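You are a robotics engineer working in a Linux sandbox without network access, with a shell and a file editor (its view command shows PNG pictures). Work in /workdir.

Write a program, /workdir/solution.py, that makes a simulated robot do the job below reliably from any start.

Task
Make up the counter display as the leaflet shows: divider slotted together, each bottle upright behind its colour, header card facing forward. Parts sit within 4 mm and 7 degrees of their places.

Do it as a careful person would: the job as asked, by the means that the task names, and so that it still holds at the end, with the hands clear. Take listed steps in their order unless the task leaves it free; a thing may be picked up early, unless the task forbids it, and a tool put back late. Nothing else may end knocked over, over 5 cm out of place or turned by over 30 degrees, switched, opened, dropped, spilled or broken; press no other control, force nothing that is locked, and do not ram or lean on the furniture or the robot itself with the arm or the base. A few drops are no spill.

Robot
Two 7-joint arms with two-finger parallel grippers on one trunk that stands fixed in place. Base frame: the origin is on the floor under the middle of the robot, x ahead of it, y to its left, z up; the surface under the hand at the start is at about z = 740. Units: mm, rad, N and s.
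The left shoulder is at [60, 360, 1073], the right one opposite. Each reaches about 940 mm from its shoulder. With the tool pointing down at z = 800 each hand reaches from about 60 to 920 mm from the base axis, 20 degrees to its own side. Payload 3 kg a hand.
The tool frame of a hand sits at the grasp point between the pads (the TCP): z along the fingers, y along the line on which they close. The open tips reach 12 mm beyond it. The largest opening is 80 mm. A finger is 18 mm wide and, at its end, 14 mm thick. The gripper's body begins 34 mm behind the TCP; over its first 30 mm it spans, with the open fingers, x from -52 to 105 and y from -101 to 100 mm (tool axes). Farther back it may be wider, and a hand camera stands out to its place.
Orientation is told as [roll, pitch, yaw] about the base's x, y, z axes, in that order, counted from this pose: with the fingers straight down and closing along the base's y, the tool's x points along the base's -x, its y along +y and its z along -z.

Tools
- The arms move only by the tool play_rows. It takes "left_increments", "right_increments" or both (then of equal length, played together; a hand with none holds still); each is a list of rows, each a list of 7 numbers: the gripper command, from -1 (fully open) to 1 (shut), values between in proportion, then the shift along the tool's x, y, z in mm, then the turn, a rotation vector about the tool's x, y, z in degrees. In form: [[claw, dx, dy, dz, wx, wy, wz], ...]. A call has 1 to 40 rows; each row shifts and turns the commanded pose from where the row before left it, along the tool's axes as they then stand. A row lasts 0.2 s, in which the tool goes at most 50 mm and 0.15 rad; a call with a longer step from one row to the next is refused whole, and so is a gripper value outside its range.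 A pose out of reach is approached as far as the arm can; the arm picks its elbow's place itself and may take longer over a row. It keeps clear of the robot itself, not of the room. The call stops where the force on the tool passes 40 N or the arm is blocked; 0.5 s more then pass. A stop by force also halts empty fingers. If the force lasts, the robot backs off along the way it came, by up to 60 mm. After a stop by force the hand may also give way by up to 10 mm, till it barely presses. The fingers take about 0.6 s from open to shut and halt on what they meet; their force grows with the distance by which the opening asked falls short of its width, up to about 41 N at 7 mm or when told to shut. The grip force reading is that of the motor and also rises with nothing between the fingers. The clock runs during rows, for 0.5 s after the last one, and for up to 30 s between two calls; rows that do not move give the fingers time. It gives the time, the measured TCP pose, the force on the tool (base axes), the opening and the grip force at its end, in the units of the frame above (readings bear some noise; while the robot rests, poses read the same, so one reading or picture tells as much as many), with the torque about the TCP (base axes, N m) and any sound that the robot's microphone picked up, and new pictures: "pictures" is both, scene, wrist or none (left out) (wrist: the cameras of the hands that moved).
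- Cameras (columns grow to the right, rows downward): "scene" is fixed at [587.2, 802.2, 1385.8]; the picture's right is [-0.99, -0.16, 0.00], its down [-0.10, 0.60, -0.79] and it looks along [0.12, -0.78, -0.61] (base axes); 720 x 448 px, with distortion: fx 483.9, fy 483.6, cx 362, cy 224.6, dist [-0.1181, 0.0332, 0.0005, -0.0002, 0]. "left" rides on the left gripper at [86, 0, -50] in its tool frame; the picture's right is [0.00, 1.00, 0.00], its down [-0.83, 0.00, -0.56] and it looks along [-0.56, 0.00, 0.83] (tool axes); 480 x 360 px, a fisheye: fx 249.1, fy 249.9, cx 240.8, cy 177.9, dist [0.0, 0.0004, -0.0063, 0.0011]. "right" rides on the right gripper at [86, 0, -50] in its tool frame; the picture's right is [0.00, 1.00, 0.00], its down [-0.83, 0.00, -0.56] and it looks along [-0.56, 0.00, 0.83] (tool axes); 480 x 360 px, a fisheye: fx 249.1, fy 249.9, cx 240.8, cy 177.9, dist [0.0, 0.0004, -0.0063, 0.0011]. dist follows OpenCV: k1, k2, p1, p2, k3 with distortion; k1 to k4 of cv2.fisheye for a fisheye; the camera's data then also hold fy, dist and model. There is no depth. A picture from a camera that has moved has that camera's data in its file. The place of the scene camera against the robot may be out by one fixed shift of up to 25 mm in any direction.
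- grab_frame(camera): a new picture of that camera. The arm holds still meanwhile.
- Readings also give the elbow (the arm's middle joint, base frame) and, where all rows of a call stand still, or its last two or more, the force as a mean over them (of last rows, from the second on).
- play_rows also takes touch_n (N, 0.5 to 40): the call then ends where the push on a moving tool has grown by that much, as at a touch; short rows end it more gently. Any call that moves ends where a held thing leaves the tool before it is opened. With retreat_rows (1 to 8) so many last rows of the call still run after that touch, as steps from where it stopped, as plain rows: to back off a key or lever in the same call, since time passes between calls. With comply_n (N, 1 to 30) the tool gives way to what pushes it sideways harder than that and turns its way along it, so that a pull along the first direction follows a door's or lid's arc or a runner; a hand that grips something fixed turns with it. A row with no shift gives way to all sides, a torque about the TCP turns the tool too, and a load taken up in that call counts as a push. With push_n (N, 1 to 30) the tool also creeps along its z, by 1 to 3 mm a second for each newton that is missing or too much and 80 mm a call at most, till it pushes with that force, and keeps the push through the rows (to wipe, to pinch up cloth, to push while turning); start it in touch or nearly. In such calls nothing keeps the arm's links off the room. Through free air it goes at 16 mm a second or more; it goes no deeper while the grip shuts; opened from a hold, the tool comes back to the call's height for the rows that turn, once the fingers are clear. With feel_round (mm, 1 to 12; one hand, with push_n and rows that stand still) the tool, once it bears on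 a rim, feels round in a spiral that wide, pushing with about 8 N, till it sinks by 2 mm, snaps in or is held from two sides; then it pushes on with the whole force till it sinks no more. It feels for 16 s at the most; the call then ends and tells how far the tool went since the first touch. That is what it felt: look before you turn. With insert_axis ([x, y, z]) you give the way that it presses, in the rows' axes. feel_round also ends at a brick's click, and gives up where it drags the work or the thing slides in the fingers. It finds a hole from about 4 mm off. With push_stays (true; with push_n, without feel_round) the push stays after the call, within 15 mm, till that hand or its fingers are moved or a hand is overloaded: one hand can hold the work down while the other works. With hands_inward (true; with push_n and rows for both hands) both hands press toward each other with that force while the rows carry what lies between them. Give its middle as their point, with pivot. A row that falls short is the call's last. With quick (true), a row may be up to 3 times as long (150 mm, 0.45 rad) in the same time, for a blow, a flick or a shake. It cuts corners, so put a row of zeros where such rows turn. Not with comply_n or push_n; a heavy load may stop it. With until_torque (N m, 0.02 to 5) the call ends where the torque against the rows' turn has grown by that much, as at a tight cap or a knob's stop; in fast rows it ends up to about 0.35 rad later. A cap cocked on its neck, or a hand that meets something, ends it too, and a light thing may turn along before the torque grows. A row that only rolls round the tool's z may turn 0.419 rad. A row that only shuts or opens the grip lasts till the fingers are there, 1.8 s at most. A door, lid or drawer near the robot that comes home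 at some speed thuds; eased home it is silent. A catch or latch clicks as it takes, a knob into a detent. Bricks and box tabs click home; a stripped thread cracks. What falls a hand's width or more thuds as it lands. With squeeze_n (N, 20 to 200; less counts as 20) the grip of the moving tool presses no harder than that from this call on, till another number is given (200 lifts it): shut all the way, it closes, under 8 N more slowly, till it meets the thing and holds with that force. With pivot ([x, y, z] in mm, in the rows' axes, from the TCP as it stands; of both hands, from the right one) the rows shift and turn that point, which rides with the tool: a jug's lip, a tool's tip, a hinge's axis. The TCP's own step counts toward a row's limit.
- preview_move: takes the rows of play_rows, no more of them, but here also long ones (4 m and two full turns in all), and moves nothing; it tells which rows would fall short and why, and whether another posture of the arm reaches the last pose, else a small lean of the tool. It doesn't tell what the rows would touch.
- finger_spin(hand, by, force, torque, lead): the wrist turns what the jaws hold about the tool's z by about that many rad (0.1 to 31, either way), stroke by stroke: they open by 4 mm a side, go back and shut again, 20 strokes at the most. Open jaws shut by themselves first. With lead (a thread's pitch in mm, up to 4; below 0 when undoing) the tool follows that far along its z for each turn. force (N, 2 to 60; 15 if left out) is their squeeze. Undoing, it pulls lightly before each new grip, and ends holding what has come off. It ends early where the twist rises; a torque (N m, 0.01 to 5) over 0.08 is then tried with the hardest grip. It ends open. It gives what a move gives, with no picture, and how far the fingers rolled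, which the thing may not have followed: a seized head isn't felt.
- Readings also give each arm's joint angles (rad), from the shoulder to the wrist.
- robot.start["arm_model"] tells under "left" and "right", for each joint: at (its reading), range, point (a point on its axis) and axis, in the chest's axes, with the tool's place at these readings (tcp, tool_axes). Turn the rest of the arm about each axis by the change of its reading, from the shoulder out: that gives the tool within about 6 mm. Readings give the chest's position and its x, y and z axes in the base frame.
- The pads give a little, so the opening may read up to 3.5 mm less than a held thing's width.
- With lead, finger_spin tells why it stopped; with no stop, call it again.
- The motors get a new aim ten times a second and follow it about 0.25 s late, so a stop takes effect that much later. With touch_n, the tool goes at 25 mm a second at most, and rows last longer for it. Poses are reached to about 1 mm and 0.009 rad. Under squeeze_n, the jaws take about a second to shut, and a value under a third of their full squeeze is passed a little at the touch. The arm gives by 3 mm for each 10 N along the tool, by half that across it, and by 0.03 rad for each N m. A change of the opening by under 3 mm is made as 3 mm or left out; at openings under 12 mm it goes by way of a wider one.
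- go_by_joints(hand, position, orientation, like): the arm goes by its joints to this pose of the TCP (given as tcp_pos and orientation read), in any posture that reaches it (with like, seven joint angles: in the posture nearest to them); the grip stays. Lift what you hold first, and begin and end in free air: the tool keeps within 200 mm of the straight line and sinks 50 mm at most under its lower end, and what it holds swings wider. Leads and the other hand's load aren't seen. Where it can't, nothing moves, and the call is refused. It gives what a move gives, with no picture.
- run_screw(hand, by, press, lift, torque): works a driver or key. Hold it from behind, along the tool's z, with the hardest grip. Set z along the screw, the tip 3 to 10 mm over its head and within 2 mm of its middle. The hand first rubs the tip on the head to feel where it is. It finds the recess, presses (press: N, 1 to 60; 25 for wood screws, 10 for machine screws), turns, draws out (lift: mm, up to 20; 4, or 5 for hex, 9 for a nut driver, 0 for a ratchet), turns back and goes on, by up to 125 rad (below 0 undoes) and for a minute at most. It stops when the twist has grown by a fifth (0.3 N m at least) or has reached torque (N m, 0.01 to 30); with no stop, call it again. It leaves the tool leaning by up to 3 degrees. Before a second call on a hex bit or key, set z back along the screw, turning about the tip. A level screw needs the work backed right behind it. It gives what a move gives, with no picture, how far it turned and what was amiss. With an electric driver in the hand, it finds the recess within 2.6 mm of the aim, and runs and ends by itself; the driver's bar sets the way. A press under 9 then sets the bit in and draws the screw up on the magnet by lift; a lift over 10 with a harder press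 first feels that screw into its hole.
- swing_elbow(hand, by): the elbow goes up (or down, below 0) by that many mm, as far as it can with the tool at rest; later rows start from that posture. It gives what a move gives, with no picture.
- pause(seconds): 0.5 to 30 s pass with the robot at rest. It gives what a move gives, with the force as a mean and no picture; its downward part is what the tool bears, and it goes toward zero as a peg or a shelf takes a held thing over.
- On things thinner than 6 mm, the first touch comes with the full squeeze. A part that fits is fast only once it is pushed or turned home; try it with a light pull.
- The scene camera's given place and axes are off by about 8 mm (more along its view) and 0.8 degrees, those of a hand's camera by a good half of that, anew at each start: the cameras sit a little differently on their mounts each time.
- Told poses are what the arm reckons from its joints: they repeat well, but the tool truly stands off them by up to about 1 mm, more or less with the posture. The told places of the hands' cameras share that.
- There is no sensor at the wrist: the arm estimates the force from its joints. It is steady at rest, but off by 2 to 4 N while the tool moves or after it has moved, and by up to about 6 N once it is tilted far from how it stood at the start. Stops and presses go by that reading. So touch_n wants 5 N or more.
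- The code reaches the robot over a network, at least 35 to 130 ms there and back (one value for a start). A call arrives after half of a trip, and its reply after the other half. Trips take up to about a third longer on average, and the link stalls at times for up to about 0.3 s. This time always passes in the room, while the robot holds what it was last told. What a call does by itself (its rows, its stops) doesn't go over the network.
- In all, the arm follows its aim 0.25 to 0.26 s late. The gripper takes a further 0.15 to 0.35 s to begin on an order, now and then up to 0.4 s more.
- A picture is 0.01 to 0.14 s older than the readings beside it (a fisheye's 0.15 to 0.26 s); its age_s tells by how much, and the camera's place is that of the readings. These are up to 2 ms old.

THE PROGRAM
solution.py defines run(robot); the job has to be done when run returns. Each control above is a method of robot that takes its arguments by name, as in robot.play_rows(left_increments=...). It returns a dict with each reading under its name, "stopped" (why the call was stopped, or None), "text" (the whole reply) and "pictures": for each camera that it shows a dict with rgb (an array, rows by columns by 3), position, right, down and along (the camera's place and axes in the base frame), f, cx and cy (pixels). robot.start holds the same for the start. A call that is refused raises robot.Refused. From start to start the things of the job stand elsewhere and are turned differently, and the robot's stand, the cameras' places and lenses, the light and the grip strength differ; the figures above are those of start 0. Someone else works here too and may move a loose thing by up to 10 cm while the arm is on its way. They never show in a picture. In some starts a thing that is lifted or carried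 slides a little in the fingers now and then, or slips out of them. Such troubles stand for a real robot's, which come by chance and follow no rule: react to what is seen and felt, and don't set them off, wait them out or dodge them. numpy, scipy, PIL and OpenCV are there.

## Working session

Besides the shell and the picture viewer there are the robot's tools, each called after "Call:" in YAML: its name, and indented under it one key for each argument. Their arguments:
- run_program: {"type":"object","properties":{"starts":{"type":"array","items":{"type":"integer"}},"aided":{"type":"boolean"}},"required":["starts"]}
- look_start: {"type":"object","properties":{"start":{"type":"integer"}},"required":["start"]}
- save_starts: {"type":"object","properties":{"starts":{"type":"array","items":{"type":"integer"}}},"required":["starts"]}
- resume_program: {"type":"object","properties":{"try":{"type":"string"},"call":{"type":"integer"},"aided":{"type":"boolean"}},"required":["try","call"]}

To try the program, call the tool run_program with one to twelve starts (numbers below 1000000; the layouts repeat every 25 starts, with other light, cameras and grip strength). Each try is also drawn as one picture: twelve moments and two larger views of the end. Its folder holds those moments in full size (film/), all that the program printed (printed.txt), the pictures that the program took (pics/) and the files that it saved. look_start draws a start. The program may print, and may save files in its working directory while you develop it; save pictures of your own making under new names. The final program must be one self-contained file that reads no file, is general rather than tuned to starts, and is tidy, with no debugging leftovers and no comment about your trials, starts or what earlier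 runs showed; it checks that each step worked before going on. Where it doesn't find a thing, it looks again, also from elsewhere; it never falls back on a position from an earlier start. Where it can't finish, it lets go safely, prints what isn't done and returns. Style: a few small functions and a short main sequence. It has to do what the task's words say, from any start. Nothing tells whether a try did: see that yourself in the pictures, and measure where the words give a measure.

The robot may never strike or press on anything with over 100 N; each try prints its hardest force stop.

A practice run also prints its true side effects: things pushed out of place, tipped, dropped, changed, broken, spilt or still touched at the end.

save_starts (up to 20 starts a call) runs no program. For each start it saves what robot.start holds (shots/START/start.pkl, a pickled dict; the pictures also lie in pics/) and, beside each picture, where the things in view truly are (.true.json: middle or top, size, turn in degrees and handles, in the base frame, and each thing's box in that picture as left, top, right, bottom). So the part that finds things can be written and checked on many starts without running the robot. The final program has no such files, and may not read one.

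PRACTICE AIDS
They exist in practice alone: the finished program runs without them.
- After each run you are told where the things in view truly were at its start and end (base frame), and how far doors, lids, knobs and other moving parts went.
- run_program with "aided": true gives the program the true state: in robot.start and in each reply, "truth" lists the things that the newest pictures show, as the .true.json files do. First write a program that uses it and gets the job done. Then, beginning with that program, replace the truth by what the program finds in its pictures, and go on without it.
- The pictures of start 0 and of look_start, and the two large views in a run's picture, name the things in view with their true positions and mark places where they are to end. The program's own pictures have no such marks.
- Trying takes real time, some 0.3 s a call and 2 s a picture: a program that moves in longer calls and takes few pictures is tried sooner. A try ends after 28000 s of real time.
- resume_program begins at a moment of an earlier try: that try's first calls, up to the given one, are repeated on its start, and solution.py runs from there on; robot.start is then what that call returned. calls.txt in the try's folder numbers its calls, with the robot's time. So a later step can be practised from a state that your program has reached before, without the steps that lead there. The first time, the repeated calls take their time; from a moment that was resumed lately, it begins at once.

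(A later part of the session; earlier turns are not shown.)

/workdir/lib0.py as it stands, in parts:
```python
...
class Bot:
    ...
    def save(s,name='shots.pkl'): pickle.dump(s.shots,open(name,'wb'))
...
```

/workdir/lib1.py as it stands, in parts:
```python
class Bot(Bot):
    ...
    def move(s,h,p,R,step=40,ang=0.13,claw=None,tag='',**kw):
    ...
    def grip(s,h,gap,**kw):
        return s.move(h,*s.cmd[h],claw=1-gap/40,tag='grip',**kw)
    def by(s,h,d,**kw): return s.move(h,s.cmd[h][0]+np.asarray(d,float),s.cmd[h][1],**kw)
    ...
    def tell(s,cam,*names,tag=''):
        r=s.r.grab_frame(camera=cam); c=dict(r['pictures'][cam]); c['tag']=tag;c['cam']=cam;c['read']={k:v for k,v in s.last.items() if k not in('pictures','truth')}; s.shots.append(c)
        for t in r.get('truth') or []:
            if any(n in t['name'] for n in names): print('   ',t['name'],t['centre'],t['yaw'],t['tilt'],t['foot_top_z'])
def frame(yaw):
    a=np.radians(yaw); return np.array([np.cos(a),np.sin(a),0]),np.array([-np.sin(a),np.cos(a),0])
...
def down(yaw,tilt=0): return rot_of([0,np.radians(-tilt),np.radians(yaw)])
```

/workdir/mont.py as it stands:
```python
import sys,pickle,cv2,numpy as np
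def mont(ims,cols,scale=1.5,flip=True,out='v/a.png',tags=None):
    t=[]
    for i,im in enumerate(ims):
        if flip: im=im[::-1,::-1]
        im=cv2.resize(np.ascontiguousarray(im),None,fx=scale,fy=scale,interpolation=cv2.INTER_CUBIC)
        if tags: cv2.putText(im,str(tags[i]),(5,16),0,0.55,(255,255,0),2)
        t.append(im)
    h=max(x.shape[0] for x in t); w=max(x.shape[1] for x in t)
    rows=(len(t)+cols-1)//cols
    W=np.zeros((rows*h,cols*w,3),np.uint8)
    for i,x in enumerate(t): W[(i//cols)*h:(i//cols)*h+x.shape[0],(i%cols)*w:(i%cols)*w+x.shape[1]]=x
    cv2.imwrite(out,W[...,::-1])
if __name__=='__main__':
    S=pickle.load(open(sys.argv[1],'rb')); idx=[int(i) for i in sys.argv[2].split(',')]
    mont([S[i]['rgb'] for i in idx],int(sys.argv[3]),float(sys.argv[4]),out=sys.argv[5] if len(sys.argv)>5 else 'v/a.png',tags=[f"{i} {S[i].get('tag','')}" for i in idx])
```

```bash
cd /workdir && head -70 runs/007_start4/printed.txt | cut -c1-330;  python3 mont.py runs/007_start4/shots.pkl 0,3,4,5,7,8,9,11,12 3 1.1 v/a.png
```

```text
 l [640.2 -75.  865. ] e [-0.2  0.2 -0.6] [0.4 0.2 0. ] F [0.4, -0.4, 1.0] gap 19.5 0.1 t 2.6 
 l [640.2 -75.  785. ] e [-0.2 -0.1 -0.4] [0.3 0.1 0. ] F [-0.3, 0.4, 0.9] gap 19.5 0.0 t 6.3 
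grip l [640.2 -75.  785. ] e [-0.3 -0.1 -0.4] [0.2 0.  0. ] F [-0.7, 0.6, 1.9] gap 2.9 30.3 t 7.3 
    counter box [605.0, -40.0, 771.0] 46.0 0 [740.0, 802.0]
 l [604.3  11.2 785.5] e [-0.3  0.4 -0.2] [ 0.  -0.1 -0.2] F [-0.2, 0.1, 0.5] gap 2.9 29.9 t 9.9 
grip l [604.3  11.2 785.5] e [-0.1  0.5 -0.1] [ 0.  -0.1 -0.2] F [-0.3, 0.1, 0.7] gap 19.8 0.0 t 11.0 
 l [604.3  11.2 885.5] e [-0.4  0.6  0.1] [ 0.  -0.1 -0.2] F [-0.9, 0.0, -1.3] gap 19.8 0.0 t 12.2 
    counter box [600.0, 60.0, 771.0] 5.0 0 [740.0, 802.0]
 l [389. 249. 990.] e [-0.5  0.4  1. ] [ 0.1 -0.2 -0.2] F [-0.4, -1.6, 0.8] gap 19.8 0.0 t 14.8 
 l [389. 249. 840.] e [-0.6  0.8  1.3] [ 0.2  0.1 -0.1] F [-0.7, 0.0, 1.7] gap 19.8 0.0 t 16.1 
    long divider strip [543.0, 309.0, 777.0] -69.0 0 [748.0, 806.0]
    short divider strip [389.0, 249.0, 777.0] -69.0 0 [748.0, 806.0]
    short divider strip [441.0, 269.0, 777.0] -69.0 0 [748.0, 806.0]
    short divider strip [492.0, 289.0, 777.0] -69.0 0 [748.0, 806.0]
    strip stand [492.0, 289.0, 752.0] -69.0 0 [740.0, 764.0]
 l [389. 249. 802.] e [-0.8  0.4  1.4] [ 0.1 -0.1 -0.1] F [0.0, 0.1, 1.3] gap 19.8 0.1 t 18.3 
grip l [389. 249. 802.] e [-0.6  0.5  1.5] [ 0.2 -0.2  0. ] F [1.1, 0.4, 1.2] gap 2.6 29.8 t 19.5 
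    long divider strip [543.0, 309.0, 777.0] -69.0 0 [748.0, 806.0]
    short divider strip [389.0, 249.0, 777.0] -69.0 1 [748.0, 806.0]
    short divider strip [440.0, 269.0, 777.0] -69.0 0 [748.0, 806.0]
    short divider strip [492.0, 289.0, 777.0] -69.0 0 [748.0, 806.0]
    strip stand [492.0, 289.0, 752.0] -69.0 0 [740.0, 764.0]
 l [389. 249. 842.] e [-0.6  0.8  0.7] [ 0.1 -0.1 -0.1] F [-0.9, -0.6, 0.7] gap 2.6 29.9 t 20.9 
    long divider strip [542.0, 309.0, 777.0] -69.0 0 [748.0, 806.0]
    short divider strip [388.0, 250.0, 816.0] -69.0 0 [787.0, 846.0]
    short divider strip [440.0, 269.0, 777.0] -69.0 0 [748.0, 806.0]
    short divider strip [491.0, 289.0, 777.0] -69.0 0 [748.0, 806.0]
    strip stand [491.0, 289.0, 752.0] -69.0 0 [740.0, 764.0]
 l [430. 120. 842.] e [-0.6 -0.1  0.4] [ 0.1 -0.1 -0.1] F [1.2, 0.5, 0.3] gap 2.6 30.1 t 22.3 
STOP stopped in row 11 (left hand): the force on the tool changed by as much as was asked; the commanded pose now lies on the row's line, as far along as the tool got
 l [430. 120. 790.] e [-0.4  0.7  5.1] [ 0.1 -0.1 -0.1] F [-0.3, -0.6, 1.3] gap 2.6 29.8 t 25.3 ["stopped in row 11 (left hand): the force on the tool changed by as much as was asked; the commanded pose now lies on the row's line, as far along as the tool got"]
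    short divider strip [430.0, 120.0, 769.0] -69.0 0 [740.0, 798.0]
    short divider strip [440.0, 269.0, 777.0] -69.0 0 [748.0, 806.0]
    short divider strip [491.0, 289.0, 777.0] -69.0 0 [748.0, 806.0]
grip l [429.6 120.7 795.1] e [0. 0. 0.] [0. 0. 0.] F [-0.2, -0.5, 0.8] gap 14.4 0.0 t 26.3 
 l [429.6 120.7 855.1] e [-0.2 -0.6 -0.1] [0. 0. 0.] F [-0.2, -0.7, -1.3] gap 14.4 0.0 t 28.0 
    short divider strip [429.0, 120.0, 769.0] -69.0 0 [740.0, 798.0]
    short divider strip [440.0, 269.0, 777.0] -69.0 0 [748.0, 806.0]
    short divider strip [491.0, 289.0, 777.0] -69.0 0 [748.0, 806.0]
 l [430. 330. 960.] e [-0.3  0.5  0.3] [-0.  -0.1 -0.2] F [-0.1, -0.7, 0.6] gap 14.4 0.2 t 33.4 
 l [493.  439.2 870. ] e [-0.1  0.1  0.2] [ 0.  -0.1  0.2] F [-1.1, -2.1, 1.3] gap 20.5 0.0 t 35.7 
 l [500.2 420.6 810. ] e [-0.9  0.6 -0.7] [ 0.  -0.   0.2] F [-2.0, -1.4, 0.2] gap 20.5 0.0 t 36.6 
    long divider strip [542.0, 309.0, 777.0] -69.0 0 [748.0, 806.0]
    header card [592.0, 328.0, 833.0] -69.0 1 [748.0, 918.0]
STOP stopped in row 4 (left hand): the force on the tool changed by as much as was asked; the commanded pose now lies on the row's line, as far along as the tool got
 l [514.5 383.2 790. ] e [-6.7 16.4  9.2] [0.3 0.2 0.2] F [-1.0, -1.8, 0.6] gap 20.5 0.1 t 38.6 ["stopped in row 4 (left hand): the force on the tool changed by as much as was asked; the commanded pose now lies on the row's line, as far along as the tool got"]
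grip l [507.8 399.6 799.2] e [-0.1  0.4  0.1] [ 0.  -0.1  0.1] F [-1.4, -1.6, 2.3] gap 2.2 30.2 t 39.8 
    long divider strip [543.0, 309.0, 777.0] -69.0 0 [748.0, 807.0]
    header card [592.0, 328.0, 833.0] -69.0 1 [748.0, 918.0]
 l [507.8 399.6 819.2] e [-0.4  0.8 -1. ] [-0.3 -0.3 -0. ] F [-2.4, -2.2, -0.2] gap 2.2 29.8 t 41.2 
    long divider strip [542.0, 309.0, 797.0] -69.0 1 [767.0, 827.0]
    header card [592.0, 328.0, 833.0] -69.0 1 [748.0, 918.0]
 l [450.5 549.  819.2] e [ 0.4  0.8 -2.2] [-0.4 -0.2  0. ] F [-1.7, -2.0, 0.7] gap 2.2 30.0 t 43.6 
    long divider strip [486.0, 459.0, 796.0] -69.0 1 [766.0, 825.0]
    header card [592.0, 328.0, 833.0] -69.0 1 [748.0, 918.0]
STOP stopped in row 7 (left hand): the force on the tool changed by as much as was asked; the commanded pose now lies on the row's line, as far along as the tool got
 l [450.5 549.  784.2] e [0.4 0.5 6.8] [-0.3 -0.3  0.1] F [-2.5, -0.9, 1.1] gap 2.2 29.3 t 45.6 ["stopped in row 7 (left hand): the force on the tool changed by as much as was asked; the commanded pose now lies on the row's line, as far along as the tool got"]
    long divider strip [486.0, 458.0, 769.0] -69.0 0 [740.0, 798.0]
    header card [592.0, 328.0, 833.0] -69.0 1 [748.0, 918.0]
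grip l [450.9 549.5 791. ] e [-0.1  0.1  0. ] [0. 0. 0.] F [-2.4, -0.9, 1.1] gap 14.1 0.0 t 46.8 
 l [436.6 586.8 811. ] e [0.6 0.4 0. ] [0. 0. 0.] F [-3.2, -0.7, 0.7] gap 14.1 0.0 t 48.3 
    long divider strip [487.0, 459.0, 769.0] -69.0 1 [740.0, 798.0]
    header card [592.0, 328.0, 833.0] -69.0 1 [748.0, 918.0]
    strip stand [491.0, 289.0, 752.0] -69.0 0 [740.0, 764.0]
 l [436.6 586.8 961. ] e [0.8 0.6 0.1] [0.1 0.1 0.1] F [-2.7, -0.5, 0.9] gap 14.1 0.1 t 53.3 
 l [441. 269. 990.] e [-0.7  0.7 -0.1] [ 0.2  0.3 -0.2] F [-0.8, 0.4, -0.2] gap 20.2 0.1 t 55.6 
 l [441. 269. 840.] e [-1.7  0.5 -0.3] [-0.1  0.3 -0.3] F [-0.2, 0.0, 2.1] gap 20.2 0.0 t 57.0 
 l [441. 269. 800.] e [-1.5  0.5  0.4] [-0.2  0.3 -0.3] F [0.0, 0.1, 1.7] gap 20.2 0.0 t 59.2 
grip l [441. 269. 800.] e [-1.4  0.5  0.4] [-0.2  0.3 -0.3] F [0.1, 0.0, 1.9] gap 2.9 29.9 t 60.3 
 l [422.3 261.8 800. ] e [-0.9  0.1  0.5] [-0.2  0.3 -0.3] F [0.1, -0.7, 0.0] gap 2.9 30.2 t 61.7 
```

View /workdir/v/a.png

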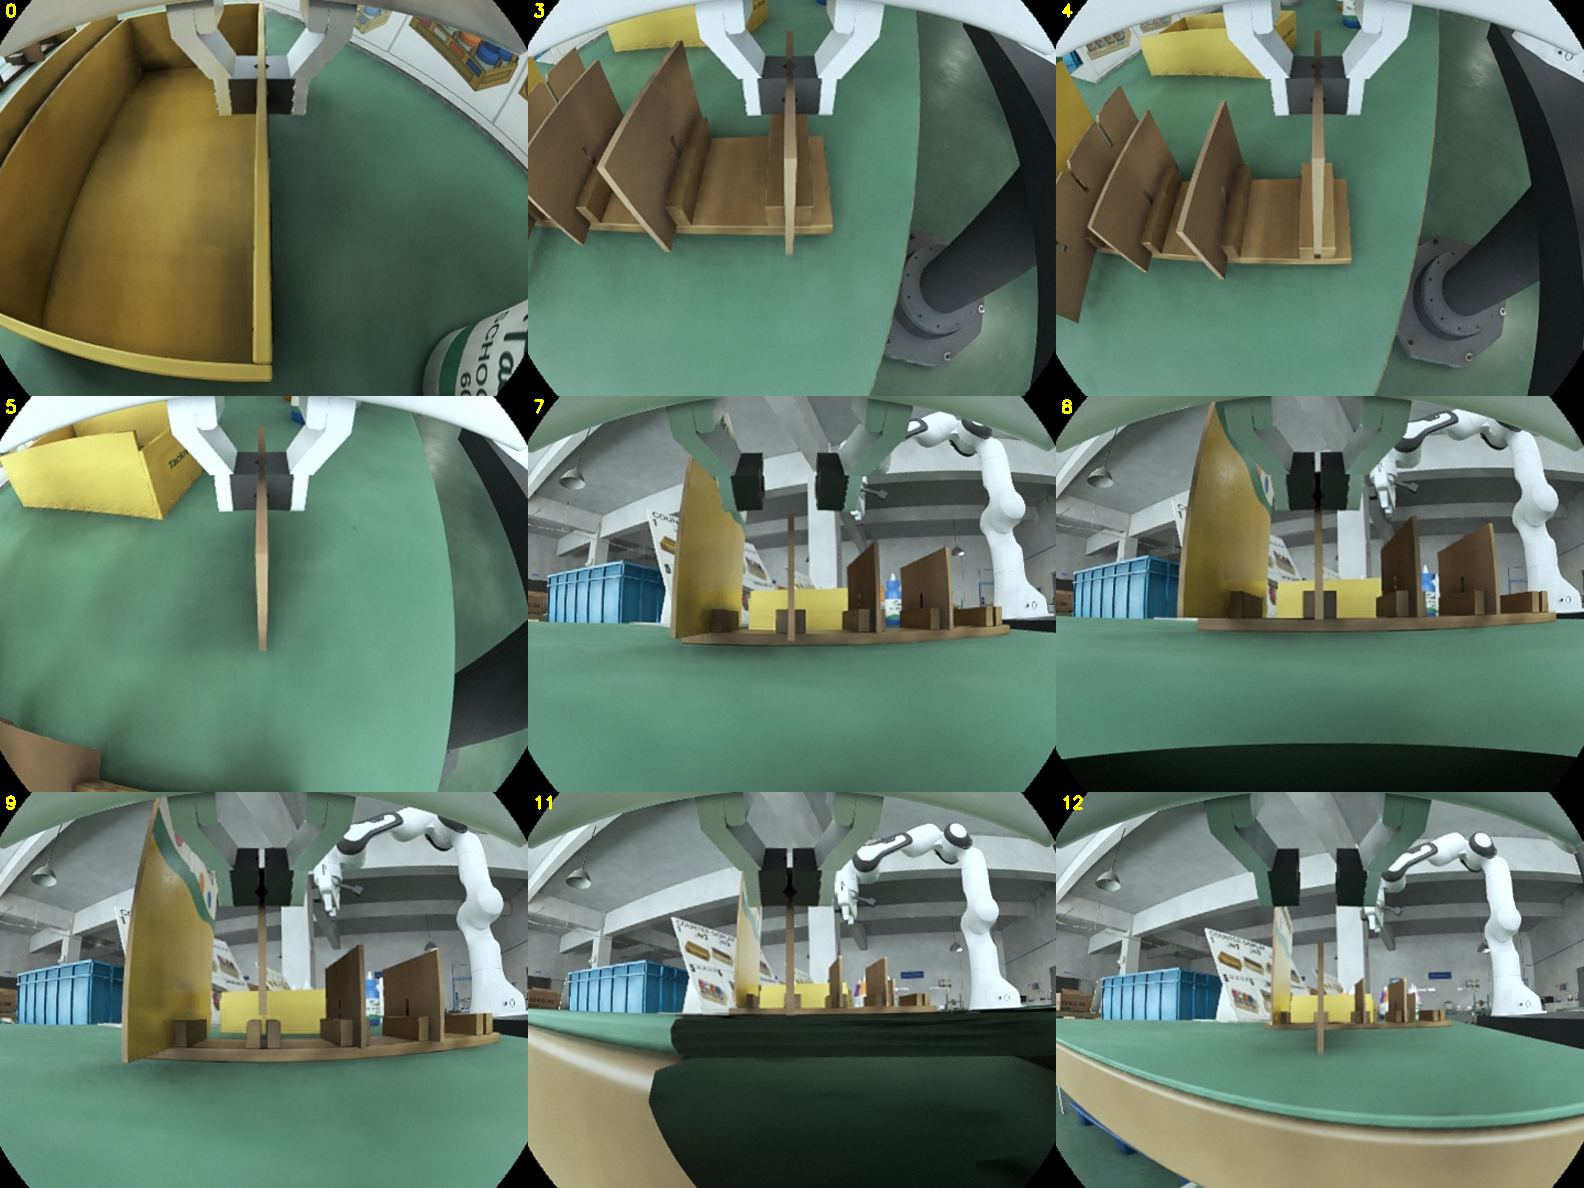

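```bash
cd /workdir && cat > ex5.py <<'E'
def run(robot):
    b=Bot(robot)
    try: go(b)
    finally: b.save()
def go(b):
    L='left'
    o=np.array([605,-41,740.]); u,v=frame(46.3)
    g=o-49*v+45*Z
    b.move(L,g+80*Z,down(46.3),claw=0.5)
    b.move(L,g,down(46.3),step=20,touch_n=8)
    b.grip(L,0)
    o=np.array([520,30,740.]); u,v=frame(0); g=o-49*v+45.5*Z
    b.move(L,g,down(0),step=10,ang=0.08)
    b.grip(L,20); b.by(L,200*Z)
    b.tell(L,'box')
    su,sv=frame(-69); hd=np.array([593,329,740.])
    b.move(L,hd+250*Z,down(-69)); b.move(L,hd+168*Z,down(-69),step=20); b.grip(L,0); b.by(L,30*Z,step=10)
    b.by(L,60*sv); b.move(L,hd+80*sv+162*Z,down(-69)); b.by(L,15*sv,step=5); b.grip(L,30); b.by(L,60*Z)
    ls=np.array([543,309,740.])
    b.move(L,ls+250*Z,down(-69),claw=0.5); b.move(L,ls+60*Z,down(-69),step=20); b.grip(L,0); b.tell(L,'long','header')
    b.by(L,100*Z,step=15)
    c=o-3.5*v
    b.move(L,c+160*Z,down(0)); b.move(L,c+108*Z,down(0)); b.tell(L,'long','box',tag='hover')
    b.move(L,c+50*Z,down(0),step=5,touch_n=5); b.tell(L,'long','box',tag='in')
    p0=b.cmd[L][0].copy()
    for k,(dz,roll) in enumerate([(0,0),(1,0),(1,0.5),(1,-0.5),(1,1.0),(2,0),(-1,0)]):
        R=Rot.from_rotvec([np.radians(roll),0,0]).as_matrix()@down(0)
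        b.move(L,p0+5*Z,R); b.move(L,p0+dz*Z,R,step=2)
        b.tell(L,'long',tag=f'{k} held')
        b.grip(L,24)
        for t in [0,2,3,5,10,20]:
            if t: b.last=b.r.pause(seconds=t)
            b.tell(L,'long',tag=f'{k} {b.last["clock"]}')
        b.grip(L,0)
E
cat lib0.py lib1.py ex5.py > solution.py
```

```text
(no output)
```

Call:
run_program:
  starts: [4]
  aided: true

```text
start 4: the program ran to its end; ended at 369 s after 138 calls; force stops 0; side effects: none; picture: runs/008_start4/film.png
truly, at the start (base frame, mm): counter box middle [605.0, -41.0, 771.0], turned 46.0 degrees; long divider strip middle [543.0, 309.0, 777.0], turned -69.0 degrees; short divider strip middle [389.0, 249.0, 777.0], turned -69.0 degrees; short divider strip middle [441.0, 269.0, 777.0], turned -69.0 degrees; short divider strip middle [492.0, 289.0, 777.0], turned -69.0 degrees; header card middle [593.0, 329.0, 833.0], turned -69.0 degrees; blue display bottle middle [461.0, -109.0, 797.0], turned -119.0 degrees; white display bottle middle [429.0, -226.0, 797.0], turned -87.0 degrees; pink display bottle middle [421.0, -295.0, 797.0], turned -119.0 degrees; orange display bottle middle [500.0, -200.0, 797.0], turned -114.0 degrees; blue display bottle middle [501.0, -402.0, 797.0], turned -100.0 degrees; white display bottle middle [620.0, -204.0, 797.0], turned -118.0 degrees; orange display bottle middle [679.0, -297.0, 797.0], turned -112.0 degrees; pink display bottle middle [666.0, -390.0, 797.0], turned 55.0 degrees; purple display bottle middle [525.0, -282.0, 797.0], turned -67.0 degrees; strip stand middle [492.0, 289.0, 752.0], turned -69.0 degrees
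truly, at the end (base frame, mm): counter box middle [520.0, 31.0, 771.0], turned 0.0 degrees; long divider strip middle [518.0, 27.0, 796.0], turned 0.0 degrees; short divider strip middle [388.0, 249.0, 777.0], turned -69.0 degrees; short divider strip middle [440.0, 269.0, 777.0], turned -69.0 degrees; short divider strip middle [491.0, 289.0, 777.0], turned -69.0 degrees; header card middle [767.0, 395.0, 741.0], turned -69.0 degrees; blue display bottle middle [461.0, -109.0, 797.0], turned -119.0 degrees; white display bottle middle [429.0, -226.0, 797.0], turned -87.0 degrees; pink display bottle middle [421.0, -295.0, 797.0], turned -119.0 degrees; orange display bottle middle [500.0, -200.0, 797.0], turned -114.0 degrees; blue display bottle middle [501.0, -402.0, 797.0], turned -100.0 degrees; white display bottle middle [620.0, -204.0, 797.0], turned -118.0 degrees; orange display bottle middle [679.0, -297.0, 797.0], turned -112.0 degrees; pink display bottle middle [666.0, -390.0, 797.0], turned 55.0 degrees; strip stand middle [491.0, 289.0, 752.0], turned -69.0 degrees; purple display bottle middle [525.0, -282.0, 797.0], turned -67.0 degrees
8 
 l [519.3  26.9 841.9] e [ 0.5 -0.3  0.7] [-0.2 -0.2 -0. ] F [0.5, -0.5, 0.0] gap 0.0 23.1 t 228.8 
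    long divider strip [518.0, 27.0, 796.0] 0.0 16 [744.0, 847.0]
grip l [519.3  26.9 841.9] e [ 0.6 -0.3  0.7] [-0.2 -0.2 -0. ] F [0.5, -0.5, 0.0] gap 24.0 0.0 t 230.2 
    long divider strip [518.0, 27.0, 796.0] 0.0 16 [744.0, 847.0]
    long divider strip [518.0, 27.0, 796.0] 0.0 16 [744.0, 847.0]
    long divider strip [518.0, 27.0, 796.0] 0.0 16 [744.0, 847.0]
    long divider strip [518.0, 27.0, 796.0] 0.0 16 [744.0, 847.0]
    long divider strip [518.0, 27.0, 796.0] 0.0 16 [744.0, 847.0]
    long divider strip [518.0, 27.0, 796.0] 0.0 16 [744.0, 847.0]
grip l [519.3  26.9 841.9] e [ 0.5 -0.3  0.7] [-0.2 -0.2 -0. ] F [0.5, -0.5, 0.0] gap 0.0 23.7 t 274.4 
 l [519.3  26.9 845.9] e [ 0.1 -0.1  0.3] [-0.3  0.  -0.1] F [-1.1, -1.1, 0.5] gap 0.0 23.3 t 275.1 
 l [519.3  26.9 842.9] e [0.5 0.  0. ] [-0.3  0.   0. ] F [-0.4, -0.1, 0.7] gap 0.0 23.4 t 276.1 
    long divider strip [518.0, 27.0, 796.0] 0.0 16 [744.0, 847.0]
grip l [519.3  26.9 842.9] e [0.5 0.  0.1] [-0.3  0.   0. ] F [-0.4, -0.1, 0.7] gap 24.0 0.1 t 277.3 
    long divider strip [518.0, 27.0, 796.0] 0.0 16 [744.0, 847.0]
    long divider strip [518.0, 27.0, 796.0] 0.0 16 [744.0, 847.0]
    long divider strip [518.0, 27.0, 796.0] 0.0 16 [744.0, 847.0]
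    long divider strip [518.0, 27.0, 796.0] 0.0 16 [744.0, 847.0]
    long divider strip [518.0, 27.0, 796.0] 0.0 16 [744.0, 847.0]
    long divider strip [518.0, 27.0, 796.0] 0.0 16 [744.0, 847.0]
grip l [519.3  26.9 842.9] e [0.5 0.  0.1] [-0.3  0.   0. ] F [-0.5, -0.1, 0.8] gap 0.0 23.6 t 321.5 
 l [519.3  26.9 845.9] e [0.2 0.  0.5] [-0.3  0.   0. ] F [-0.5, 0.0, -0.8] gap 0.0 23.8 t 322.2 
 l [519.3  26.9 839.9] e [0.5 0.  0.4] [-0.3  0.   0. ] F [-0.1, -1.0, 1.7] gap 0.0 23.4 t 323.4 
    long divider strip [518.0, 27.0, 796.0] 0.0 16 [744.0, 847.0]
grip l [519.3  26.9 839.9] e [0.5 0.  0.4] [-0.3  0.   0. ] F [-0.1, -0.9, 1.7] gap 24.0 0.2 t 324.6 
    long divider strip [518.0, 27.0, 796.0] 0.0 16 [744.0, 847.0]
    long divider strip [518.0, 27.0, 796.0] 0.0 16 [744.0, 847.0]
    long divider strip [518.0, 27.0, 796.0] 0.0 16 [744.0, 847.0]
    long divider strip [518.0, 27.0, 796.0] 0.0 16 [744.0, 847.0]
    long divider strip [518.0, 27.0, 796.0] 0.0 16 [744.0, 847.0]
    long divider strip [518.0, 27.0, 796.0] 0.0 16 [744.0, 847.0]
grip l [519.3  26.9 839.9] e [0.5 0.  0.4] [-0.3  0.   0. ] F [-0.1, -0.9, 1.6] gap 0.0 23.5 t 369.0
```

```bash
cd /workdir && head -45 runs/008_start4/printed.txt | cut -c1-150;  python3 mont.py runs/008_start4/shots.pkl 1,2,3,5 2 1.5 v/a.png
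```

```text
 l [640.4 -74.9 865. ] e [-0.5  0.5 -0.5] [-0.1  0.1 -0. ] F [0.7, -1.0, 0.6] gap 19.5 0.1 t 2.7 
 l [640.4 -74.9 785. ] e [-0.6 -0.3 -0.1] [-0.1  0.1 -0.1] F [-0.2, 0.3, 1.0] gap 19.5 0.0 t 6.5 
grip l [640.4 -74.9 785. ] e [-0.6 -0.3 -0.1] [-0.1  0.1 -0.1] F [-0.6, 0.6, 1.6] gap 2.6 29.3 t 7.6 
 l [520.  -19.  785.5] e [-0.4 -0.2 -0.6] [ 0.  -0.1  0.2] F [-0.3, -0.9, 2.2] gap 2.6 29.8 t 11.0 
grip l [520.  -19.  785.5] e [-1.3  0.6 -0.5] [-0.  -0.1 -0.3] F [-0.3, -0.6, 2.2] gap 20.5 0.0 t 12.1 
 l [520.  -19.  985.5] e [0.1 0.4 0.1] [-0.  -0.1 -0.3] F [0.6, -1.1, -0.3] gap 20.5 0.1 t 13.7 
    counter box [520.0, 31.0, 771.0] 0.0 0 [740.0, 802.0]
 l [593. 329. 990.] e [ 0.1 -0.1 -0.1] [ 0.  -0.1 -0.3] F [-0.5, -1.1, 0.7] gap 20.5 0.0 t 16.3 
 l [593. 329. 908.] e [-0.5  0.1 -0.1] [ 0.2 -0.1 -0.1] F [-1.2, -1.0, 1.9] gap 20.5 0.0 t 17.8 
grip l [593. 329. 908.] e [0.1 0.1 0.4] [ 0.2 -0.1 -0.1] F [-0.2, -0.7, 1.1] gap 2.9 30.3 t 19.2 
 l [593. 329. 938.] e [-0.3 -0.1 -0.1] [ 0.1 -0.1 -0.1] F [-1.4, -0.4, -0.3] gap 2.6 29.5 t 20.4 
 l [649.  350.5 938. ] e [ 0.8 -0.2 -0.2] [ 0.1 -0.1 -0.1] F [-1.5, 0.0, 1.3] gap 2.2 30.3 t 21.3 
 l [667.7 357.7 902. ] e [ 2.6  0.8 10.7] [ 0.2 -0.5 -0.1] F [-0.4, 1.0, 18.8] gap 2.2 29.6 t 22.3 
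 l [681.7 363.  902. ] e [2.3 0.4 9.3] [ 0.1 -0.2 -0.1] F [-1.1, 0.6, 17.4] gap 2.9 29.7 t 23.4 
grip l [681.7 363.  902. ] e [ 2.7  0.6 10.5] [ 0.1  0.  -0.1] F [-0.1, 0.1, 0.0] gap 30.1 0.1 t 25.3 
 l [681.7 363.  962. ] e [ 0.   0.1 -0.2] [ 0.1  0.  -0.1] F [-0.8, -0.2, -0.5] gap 30.1 0.1 t 26.2 
 l [543. 309. 990.] e [0.  0.4 0. ] [ 0.1 -0.2 -0.1] F [-1.2, -0.7, -0.6] gap 20.2 0.0 t 27.6 
 l [543. 309. 800.] e [-0.5  0.2  0.4] [ 0.   0.  -0.2] F [-0.3, -0.1, 0.6] gap 20.2 0.2 t 30.2 
grip l [543. 309. 800.] e [-0.4  0.2  0.4] [ 0.   0.  -0.2] F [-0.5, 0.1, 0.3] gap 2.9 30.1 t 31.3 
    long divider strip [542.0, 309.0, 777.0] -69.0 0 [748.0, 806.0]
    header card [767.0, 395.0, 741.0] -69.0 90 [740.0, 743.0]
 l [543. 309. 900.] e [0.  0.2 0.3] [ 0.1  0.1 -0.1] F [-0.5, -0.4, 0.1] gap 2.9 30.5 t 33.3 
 l [520.   26.5 900. ] e [0.1 0.4 0.3] [-0.  -0.2 -0.4] F [0.5, -0.3, -0.3] gap 2.9 30.3 t 35.9 
 l [520.   26.5 848. ] e [-0.5  0.4  0. ] [0.3 0.  0. ] F [-0.6, -1.1, 0.5] gap 2.9 30.3 t 36.8 
    counter box [520.0, 31.0, 771.0] 0.0 0 [740.0, 802.0]
    long divider strip [519.0, 27.0, 824.0] 0.0 0 [795.0, 854.0]
STOP stopped in row 3 (left hand): the force on the tool changed by as much as was asked; the commanded pose now lies on the row's line, as far along 
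 l [520.   26.5 790. ] e [-0.7  0.4 50.9] [ 0.3  0.1 -0. ] F [-0.1, 0.4, 1.0] gap 2.9 29.6 t 38.1 ["stopped in row 3 (left hand): the force on the too
    counter box [520.0, 31.0, 771.0] 0.0 0 [740.0, 802.0]
    long divider strip [518.0, 27.0, 818.0] 0.0 1 [786.0, 849.0]
 l [519.3  26.9 845.9] e [-0.3 -0.1  0.1] [-0.1 -0.2 -0. ] F [-0.3, -0.1, -0.9] gap 2.9 29.8 t 38.9 
 l [519.3  26.9 840.9] e [0.1 0.1 0.6] [-0.1 -0.2 -0. ] F [-1.1, 0.7, 1.3] gap 2.9 30.6 t 40.0 
    long divider strip [519.0, 27.0, 818.0] 0.0 1 [787.0, 849.0]
grip l [519.3  26.9 840.9] e [0.  0.1 0.6] [-0.1 -0.2 -0. ] F [-1.0, 0.7, 1.4] gap 24.0 0.0 t 41.2 
    long divider strip [518.0, 27.0, 796.0] 0.0 16 [744.0, 847.0]
    long divider strip [518.0, 27.0, 796.0] 0.0 16 [744.0, 847.0]
    long divider strip [518.0, 27.0, 796.0] 0.0 16 [744.0, 847.0]
    long divider strip [518.0, 27.0, 796.0] 0.0 16 [744.0, 847.0]
    long divider strip [518.0, 27.0, 796.0] 0.0 16 [744.0, 847.0]
    long divider strip [518.0, 27.0, 796.0] 0.0 16 [744.0, 847.0]
grip l [519.3  26.9 840.9] e [0.  0.1 0.6] [-0.1 -0.2 -0. ] F [-1.1, 0.7, 1.4] gap 0.0 23.3 t 85.9 
 l [519.3  26.9 845.9] e [-0.2  0.   0.1] [-0.1 -0.2 -0. ] F [-0.4, -0.3, -0.3] gap 0.0 23.2 t 86.7 
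 l [519.3  26.9 841.9] e [ 0.4 -0.2  0.6] [-0.1 -0.2 -0. ] F [0.7, -0.4, 0.5] gap 0.0 23.6 t 87.6 
    long divider strip [518.0, 27.0, 796.0] 0.0 16 [744.0, 847.0]
grip l [519.3  26.9 841.9] e [ 0.5 -0.2  0.5] [-0.1 -0.2 -0. ] F [0.8, -0.4, 0.6] gap 24.0 0.2 t 88.8 
```

View /workdir/v/a.png

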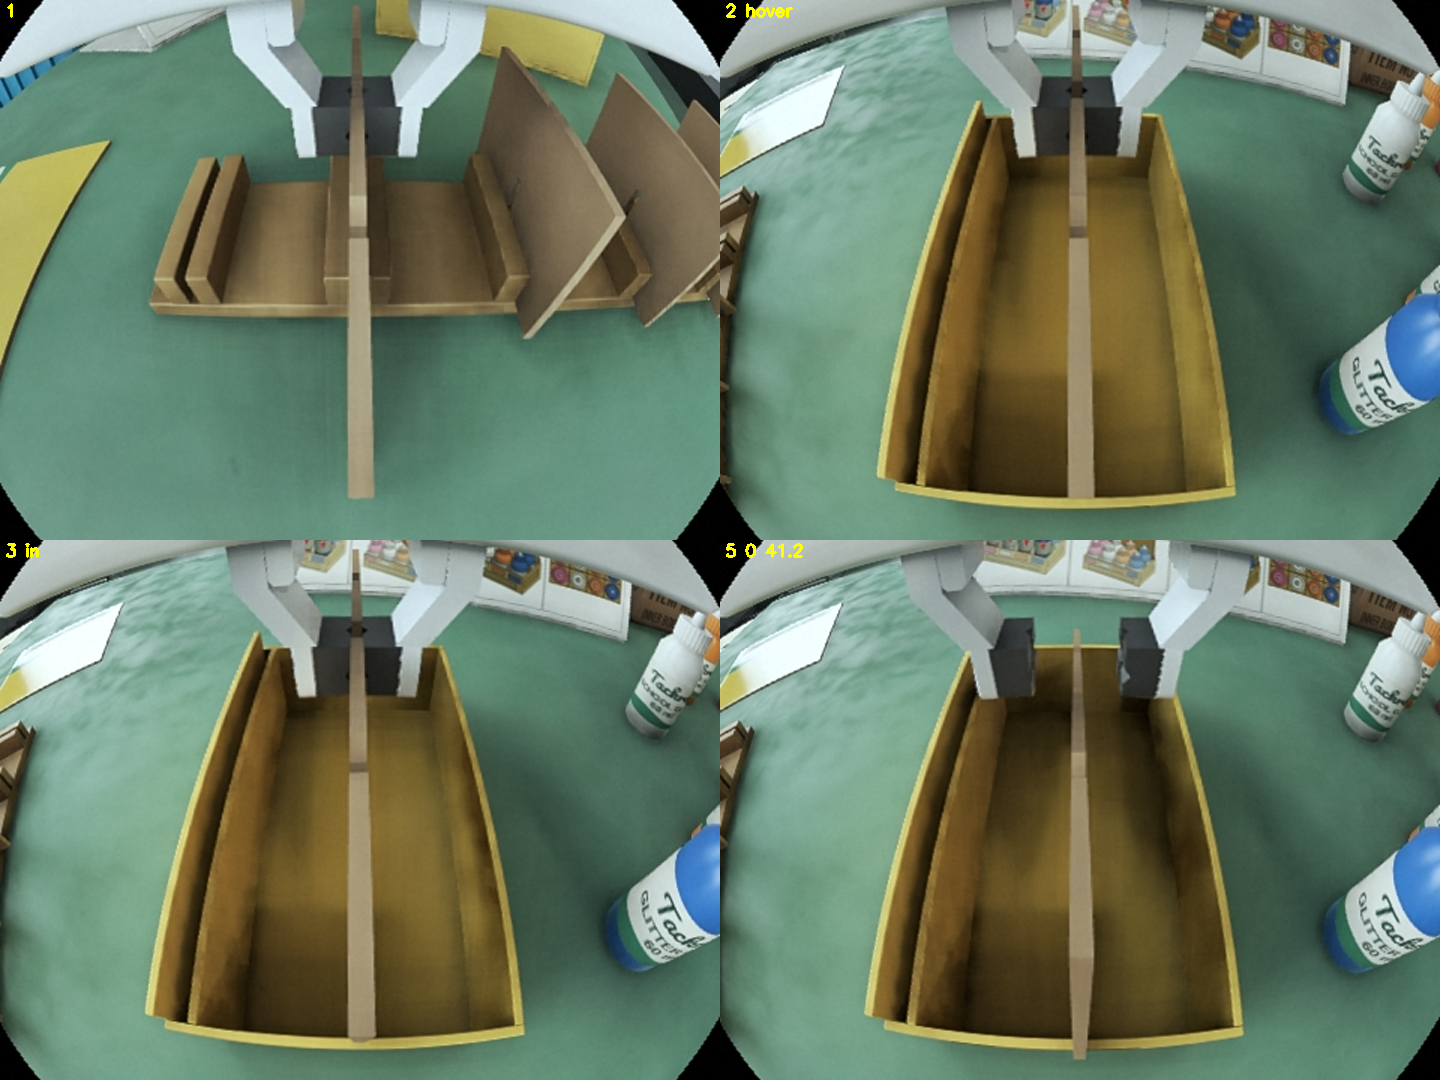

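```bash
cd /workdir && python3 - <<'E'
s=open('ex5.py').read()
s=s.replace("""    b.move(L,c+160*Z,down(0)); b.move(L,c+108*Z,down(0)); b.tell(L,'long','box',tag='hover')
    b.move(L,c+50*Z,down(0),step=5,touch_n=5); b.tell(L,'long','box',tag='in')
""","""    b.move(L,c+160*Z,down(0)); b.move(L,c+108*Z,down(0)); b.tell(L,'long','box',tag='hover')
    corner=np.array([88.5,0,52.]); Rt=down(0,4)
    def at(pc,R): return pc-R@corner
    b.move(L,at(c-86*u+55*Z,Rt),Rt); b.move(L,at(c-86*u+42*Z,Rt),Rt,touch_n=5)
    b.move(L,at(c-89.5*u+42*Z,Rt),Rt,step=1.5); b.tell(L,'long','box',tag='lead')
    b.move(L,at(c-90*u+42*Z,down(0)),down(0),ang=0.015,touch_n=5); b.tell(L,'long','box',tag='lead')
    b.move(L,c+50*Z,down(0),step=5,touch_n=5); b.tell(L,'long','box',tag='in')
""").replace("b.grip(L,0); b.by(L,30*Z,step=10)","b.grip(L,0); b.tell(L,'header'); b.by(L,30*Z,step=10); b.tell(L,'header')").replace("b.by(L,60*sv);","b.by(L,60*sv); b.tell(L,'header');").replace("down(-69)); b.by(L,15*sv,step=5)","down(-69),touch_n=5); b.tell(L,'header'); b.by(L,15*sv,step=5)")
open('ex5.py','w').write(s)
E
cat lib0.py lib1.py ex5.py > solution.py
```

```text
(no output)
```

Call:
run_program:
  starts: [4]
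  aided: true

```text
start 4: the program ran to its end; ended at 376 s after 148 calls; force stops 0; side effects: wj strip long is still touched; picture: runs/009_start4/film.png
truly, at the start (base frame, mm): counter box middle [605.0, -41.0, 771.0], turned 46.0 degrees; long divider strip middle [543.0, 309.0, 777.0], turned -69.0 degrees; short divider strip middle [389.0, 249.0, 777.0], turned -69.0 degrees; short divider strip middle [441.0, 269.0, 777.0], turned -69.0 degrees; short divider strip middle [492.0, 289.0, 777.0], turned -69.0 degrees; header card middle [593.0, 329.0, 833.0], turned -69.0 degrees; blue display bottle middle [461.0, -109.0, 797.0], turned -119.0 degrees; white display bottle middle [429.0, -226.0, 797.0], turned -87.0 degrees; pink display bottle middle [421.0, -295.0, 797.0], turned -119.0 degrees; orange display bottle middle [500.0, -200.0, 797.0], turned -114.0 degrees; blue display bottle middle [501.0, -402.0, 797.0], turned -100.0 degrees; white display bottle middle [620.0, -204.0, 797.0], turned -118.0 degrees; orange display bottle middle [679.0, -297.0, 797.0], turned -112.0 degrees; pink display bottle middle [666.0, -390.0, 797.0], turned 55.0 degrees; purple display bottle middle [525.0, -282.0, 797.0], turned -67.0 degrees; strip stand middle [492.0, 289.0, 752.0], turned -69.0 degrees
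truly, at the end (base frame, mm): counter box middle [520.0, 30.0, 771.0], turned 0.0 degrees; long divider strip middle [519.0, 27.0, 773.0], turned 0.0 degrees; short divider strip middle [388.0, 249.0, 777.0], turned -69.0 degrees; short divider strip middle [440.0, 269.0, 777.0], turned -69.0 degrees; short divider strip middle [491.0, 289.0, 777.0], turned -69.0 degrees; header card middle [768.0, 395.0, 741.0], turned -69.0 degrees; blue display bottle middle [461.0, -109.0, 797.0], turned -119.0 degrees; white display bottle middle [429.0, -226.0, 797.0], turned -87.0 degrees; pink display bottle middle [421.0, -295.0, 797.0], turned -119.0 degrees; orange display bottle middle [500.0, -200.0, 797.0], turned -114.0 degrees; blue display bottle middle [501.0, -402.0, 797.0], turned -100.0 degrees; white display bottle middle [620.0, -204.0, 797.0], turned -118.0 degrees; orange display bottle middle [679.0, -297.0, 797.0], turned -112.0 degrees; pink display bottle middle [666.0, -390.0, 797.0], turned 55.0 degrees; strip stand middle [491.0, 289.0, 752.0], turned -69.0 degrees; purple display bottle middle [525.0, -282.0, 797.0], turned -67.0 degrees
 -0.3] gap 2.6 30.3 t 235.4 
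 l [519.1  26.1 797.7] e [0.6 0.5 0.1] [-0.4 -0.2  0.1] F [0.0, -1.2, 3.4] gap 2.6 30.4 t 236.4 
    long divider strip [519.0, 27.0, 773.0] 0.0 1 [744.0, 802.0]
grip l [519.1  26.1 797.7] e [0.5 0.7 0.1] [-0.2 -0.   0.1] F [-0.5, -0.1, 1.2] gap 23.7 0.1 t 237.6 
    long divider strip [519.0, 32.0, 773.0] 0.0 10 [744.0, 802.0]
    long divider strip [519.0, 32.0, 773.0] 0.0 9 [744.0, 802.0]
    long divider strip [519.0, 32.0, 773.0] 0.0 9 [744.0, 802.0]
    long divider strip [519.0, 32.0, 773.0] 0.0 9 [744.0, 802.0]
    long divider strip [519.0, 32.0, 773.0] 0.0 9 [744.0, 802.0]
    long divider strip [519.0, 32.0, 773.0] 0.0 9 [744.0, 802.0]
grip l [519.1  26.1 797.7] e [0.6 0.6 0.2] [-0.2 -0.   0.1] F [-0.4, -0.1, 1.2] gap 2.6 30.1 t 281.7 
 l [519.1  26.1 801.7] e [ 0.5  0.8 -0.3] [-0.1 -0.1  0.1] F [-0.8, -1.1, -0.1] gap 2.6 29.8 t 282.5 
 l [519.1  26.1 798.7] e [0.4 0.9 0.1] [-0.1 -0.1 -0. ] F [-0.9, -1.0, 0.3] gap 2.6 30.2 t 283.4 
    long divider strip [519.0, 27.0, 774.0] 0.0 0 [745.0, 803.0]
grip l [519.1  26.1 798.7] e [0.4 1.  0.1] [-0.1 -0.1 -0. ] F [-0.9, -0.9, 0.4] gap 23.7 0.0 t 284.6 
    long divider strip [519.0, 26.0, 773.0] 0.0 1 [744.0, 802.0]
    long divider strip [519.0, 27.0, 773.0] 0.0 1 [744.0, 802.0]
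    long divider strip [519.0, 27.0, 773.0] 0.0 1 [744.0, 802.0]
    long divider strip [519.0, 27.0, 773.0] 0.0 1 [744.0, 802.0]
    long divider strip [519.0, 27.0, 773.0] 0.0 1 [744.0, 802.0]
    long divider strip [519.0, 27.0, 773.0] 0.0 1 [744.0, 802.0]
grip l [519.1  26.1 798.7] e [0.5 0.9 0.1] [-0.1 -0.1 -0. ] F [-0.9, -1.0, 0.4] gap 2.6 30.0 t 328.8 
 l [519.1  26.1 801.7] e [0.3 1.  0. ] [-0.1 -0.1 -0. ] F [-0.2, -0.6, -0.1] gap 2.6 29.7 t 329.5 
 l [519.1  26.1 795.7] e [0.8 0.7 3. ] [ 0.  -0.1  0. ] F [-2.3, 0.6, 7.3] gap 2.6 30.3 t 330.7 
    long divider strip [519.0, 27.0, 773.0] 0.0 0 [744.0, 802.0]
grip l [519.1  26.1 795.7] e [0.8 0.7 3. ] [-0.1 -0.1 -0. ] F [-0.6, -0.5, 0.2] gap 23.7 0.2 t 332.3 
    long divider strip [519.0, 28.0, 773.0] 0.0 1 [744.0, 802.0]
    long divider strip [519.0, 26.0, 773.0] 0.0 1 [744.0, 802.0]
    long divider strip [519.0, 27.0, 773.0] 0.0 1 [744.0, 802.0]
    long divider strip [519.0, 27.0, 773.0] 0.0 1 [744.0, 802.0]
    long divider strip [519.0, 27.0, 773.0] 0.0 1 [744.0, 802.0]
    long divider strip [519.0, 27.0, 773.0] 0.0 1 [744.0, 802.0]
grip l [519.1  26.1 795.7] e [0.8 0.7 3. ] [-0.1 -0.1 -0. ] F [-0.6, -0.5, 0.1] gap 2.6 30.3 t 376.4
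```

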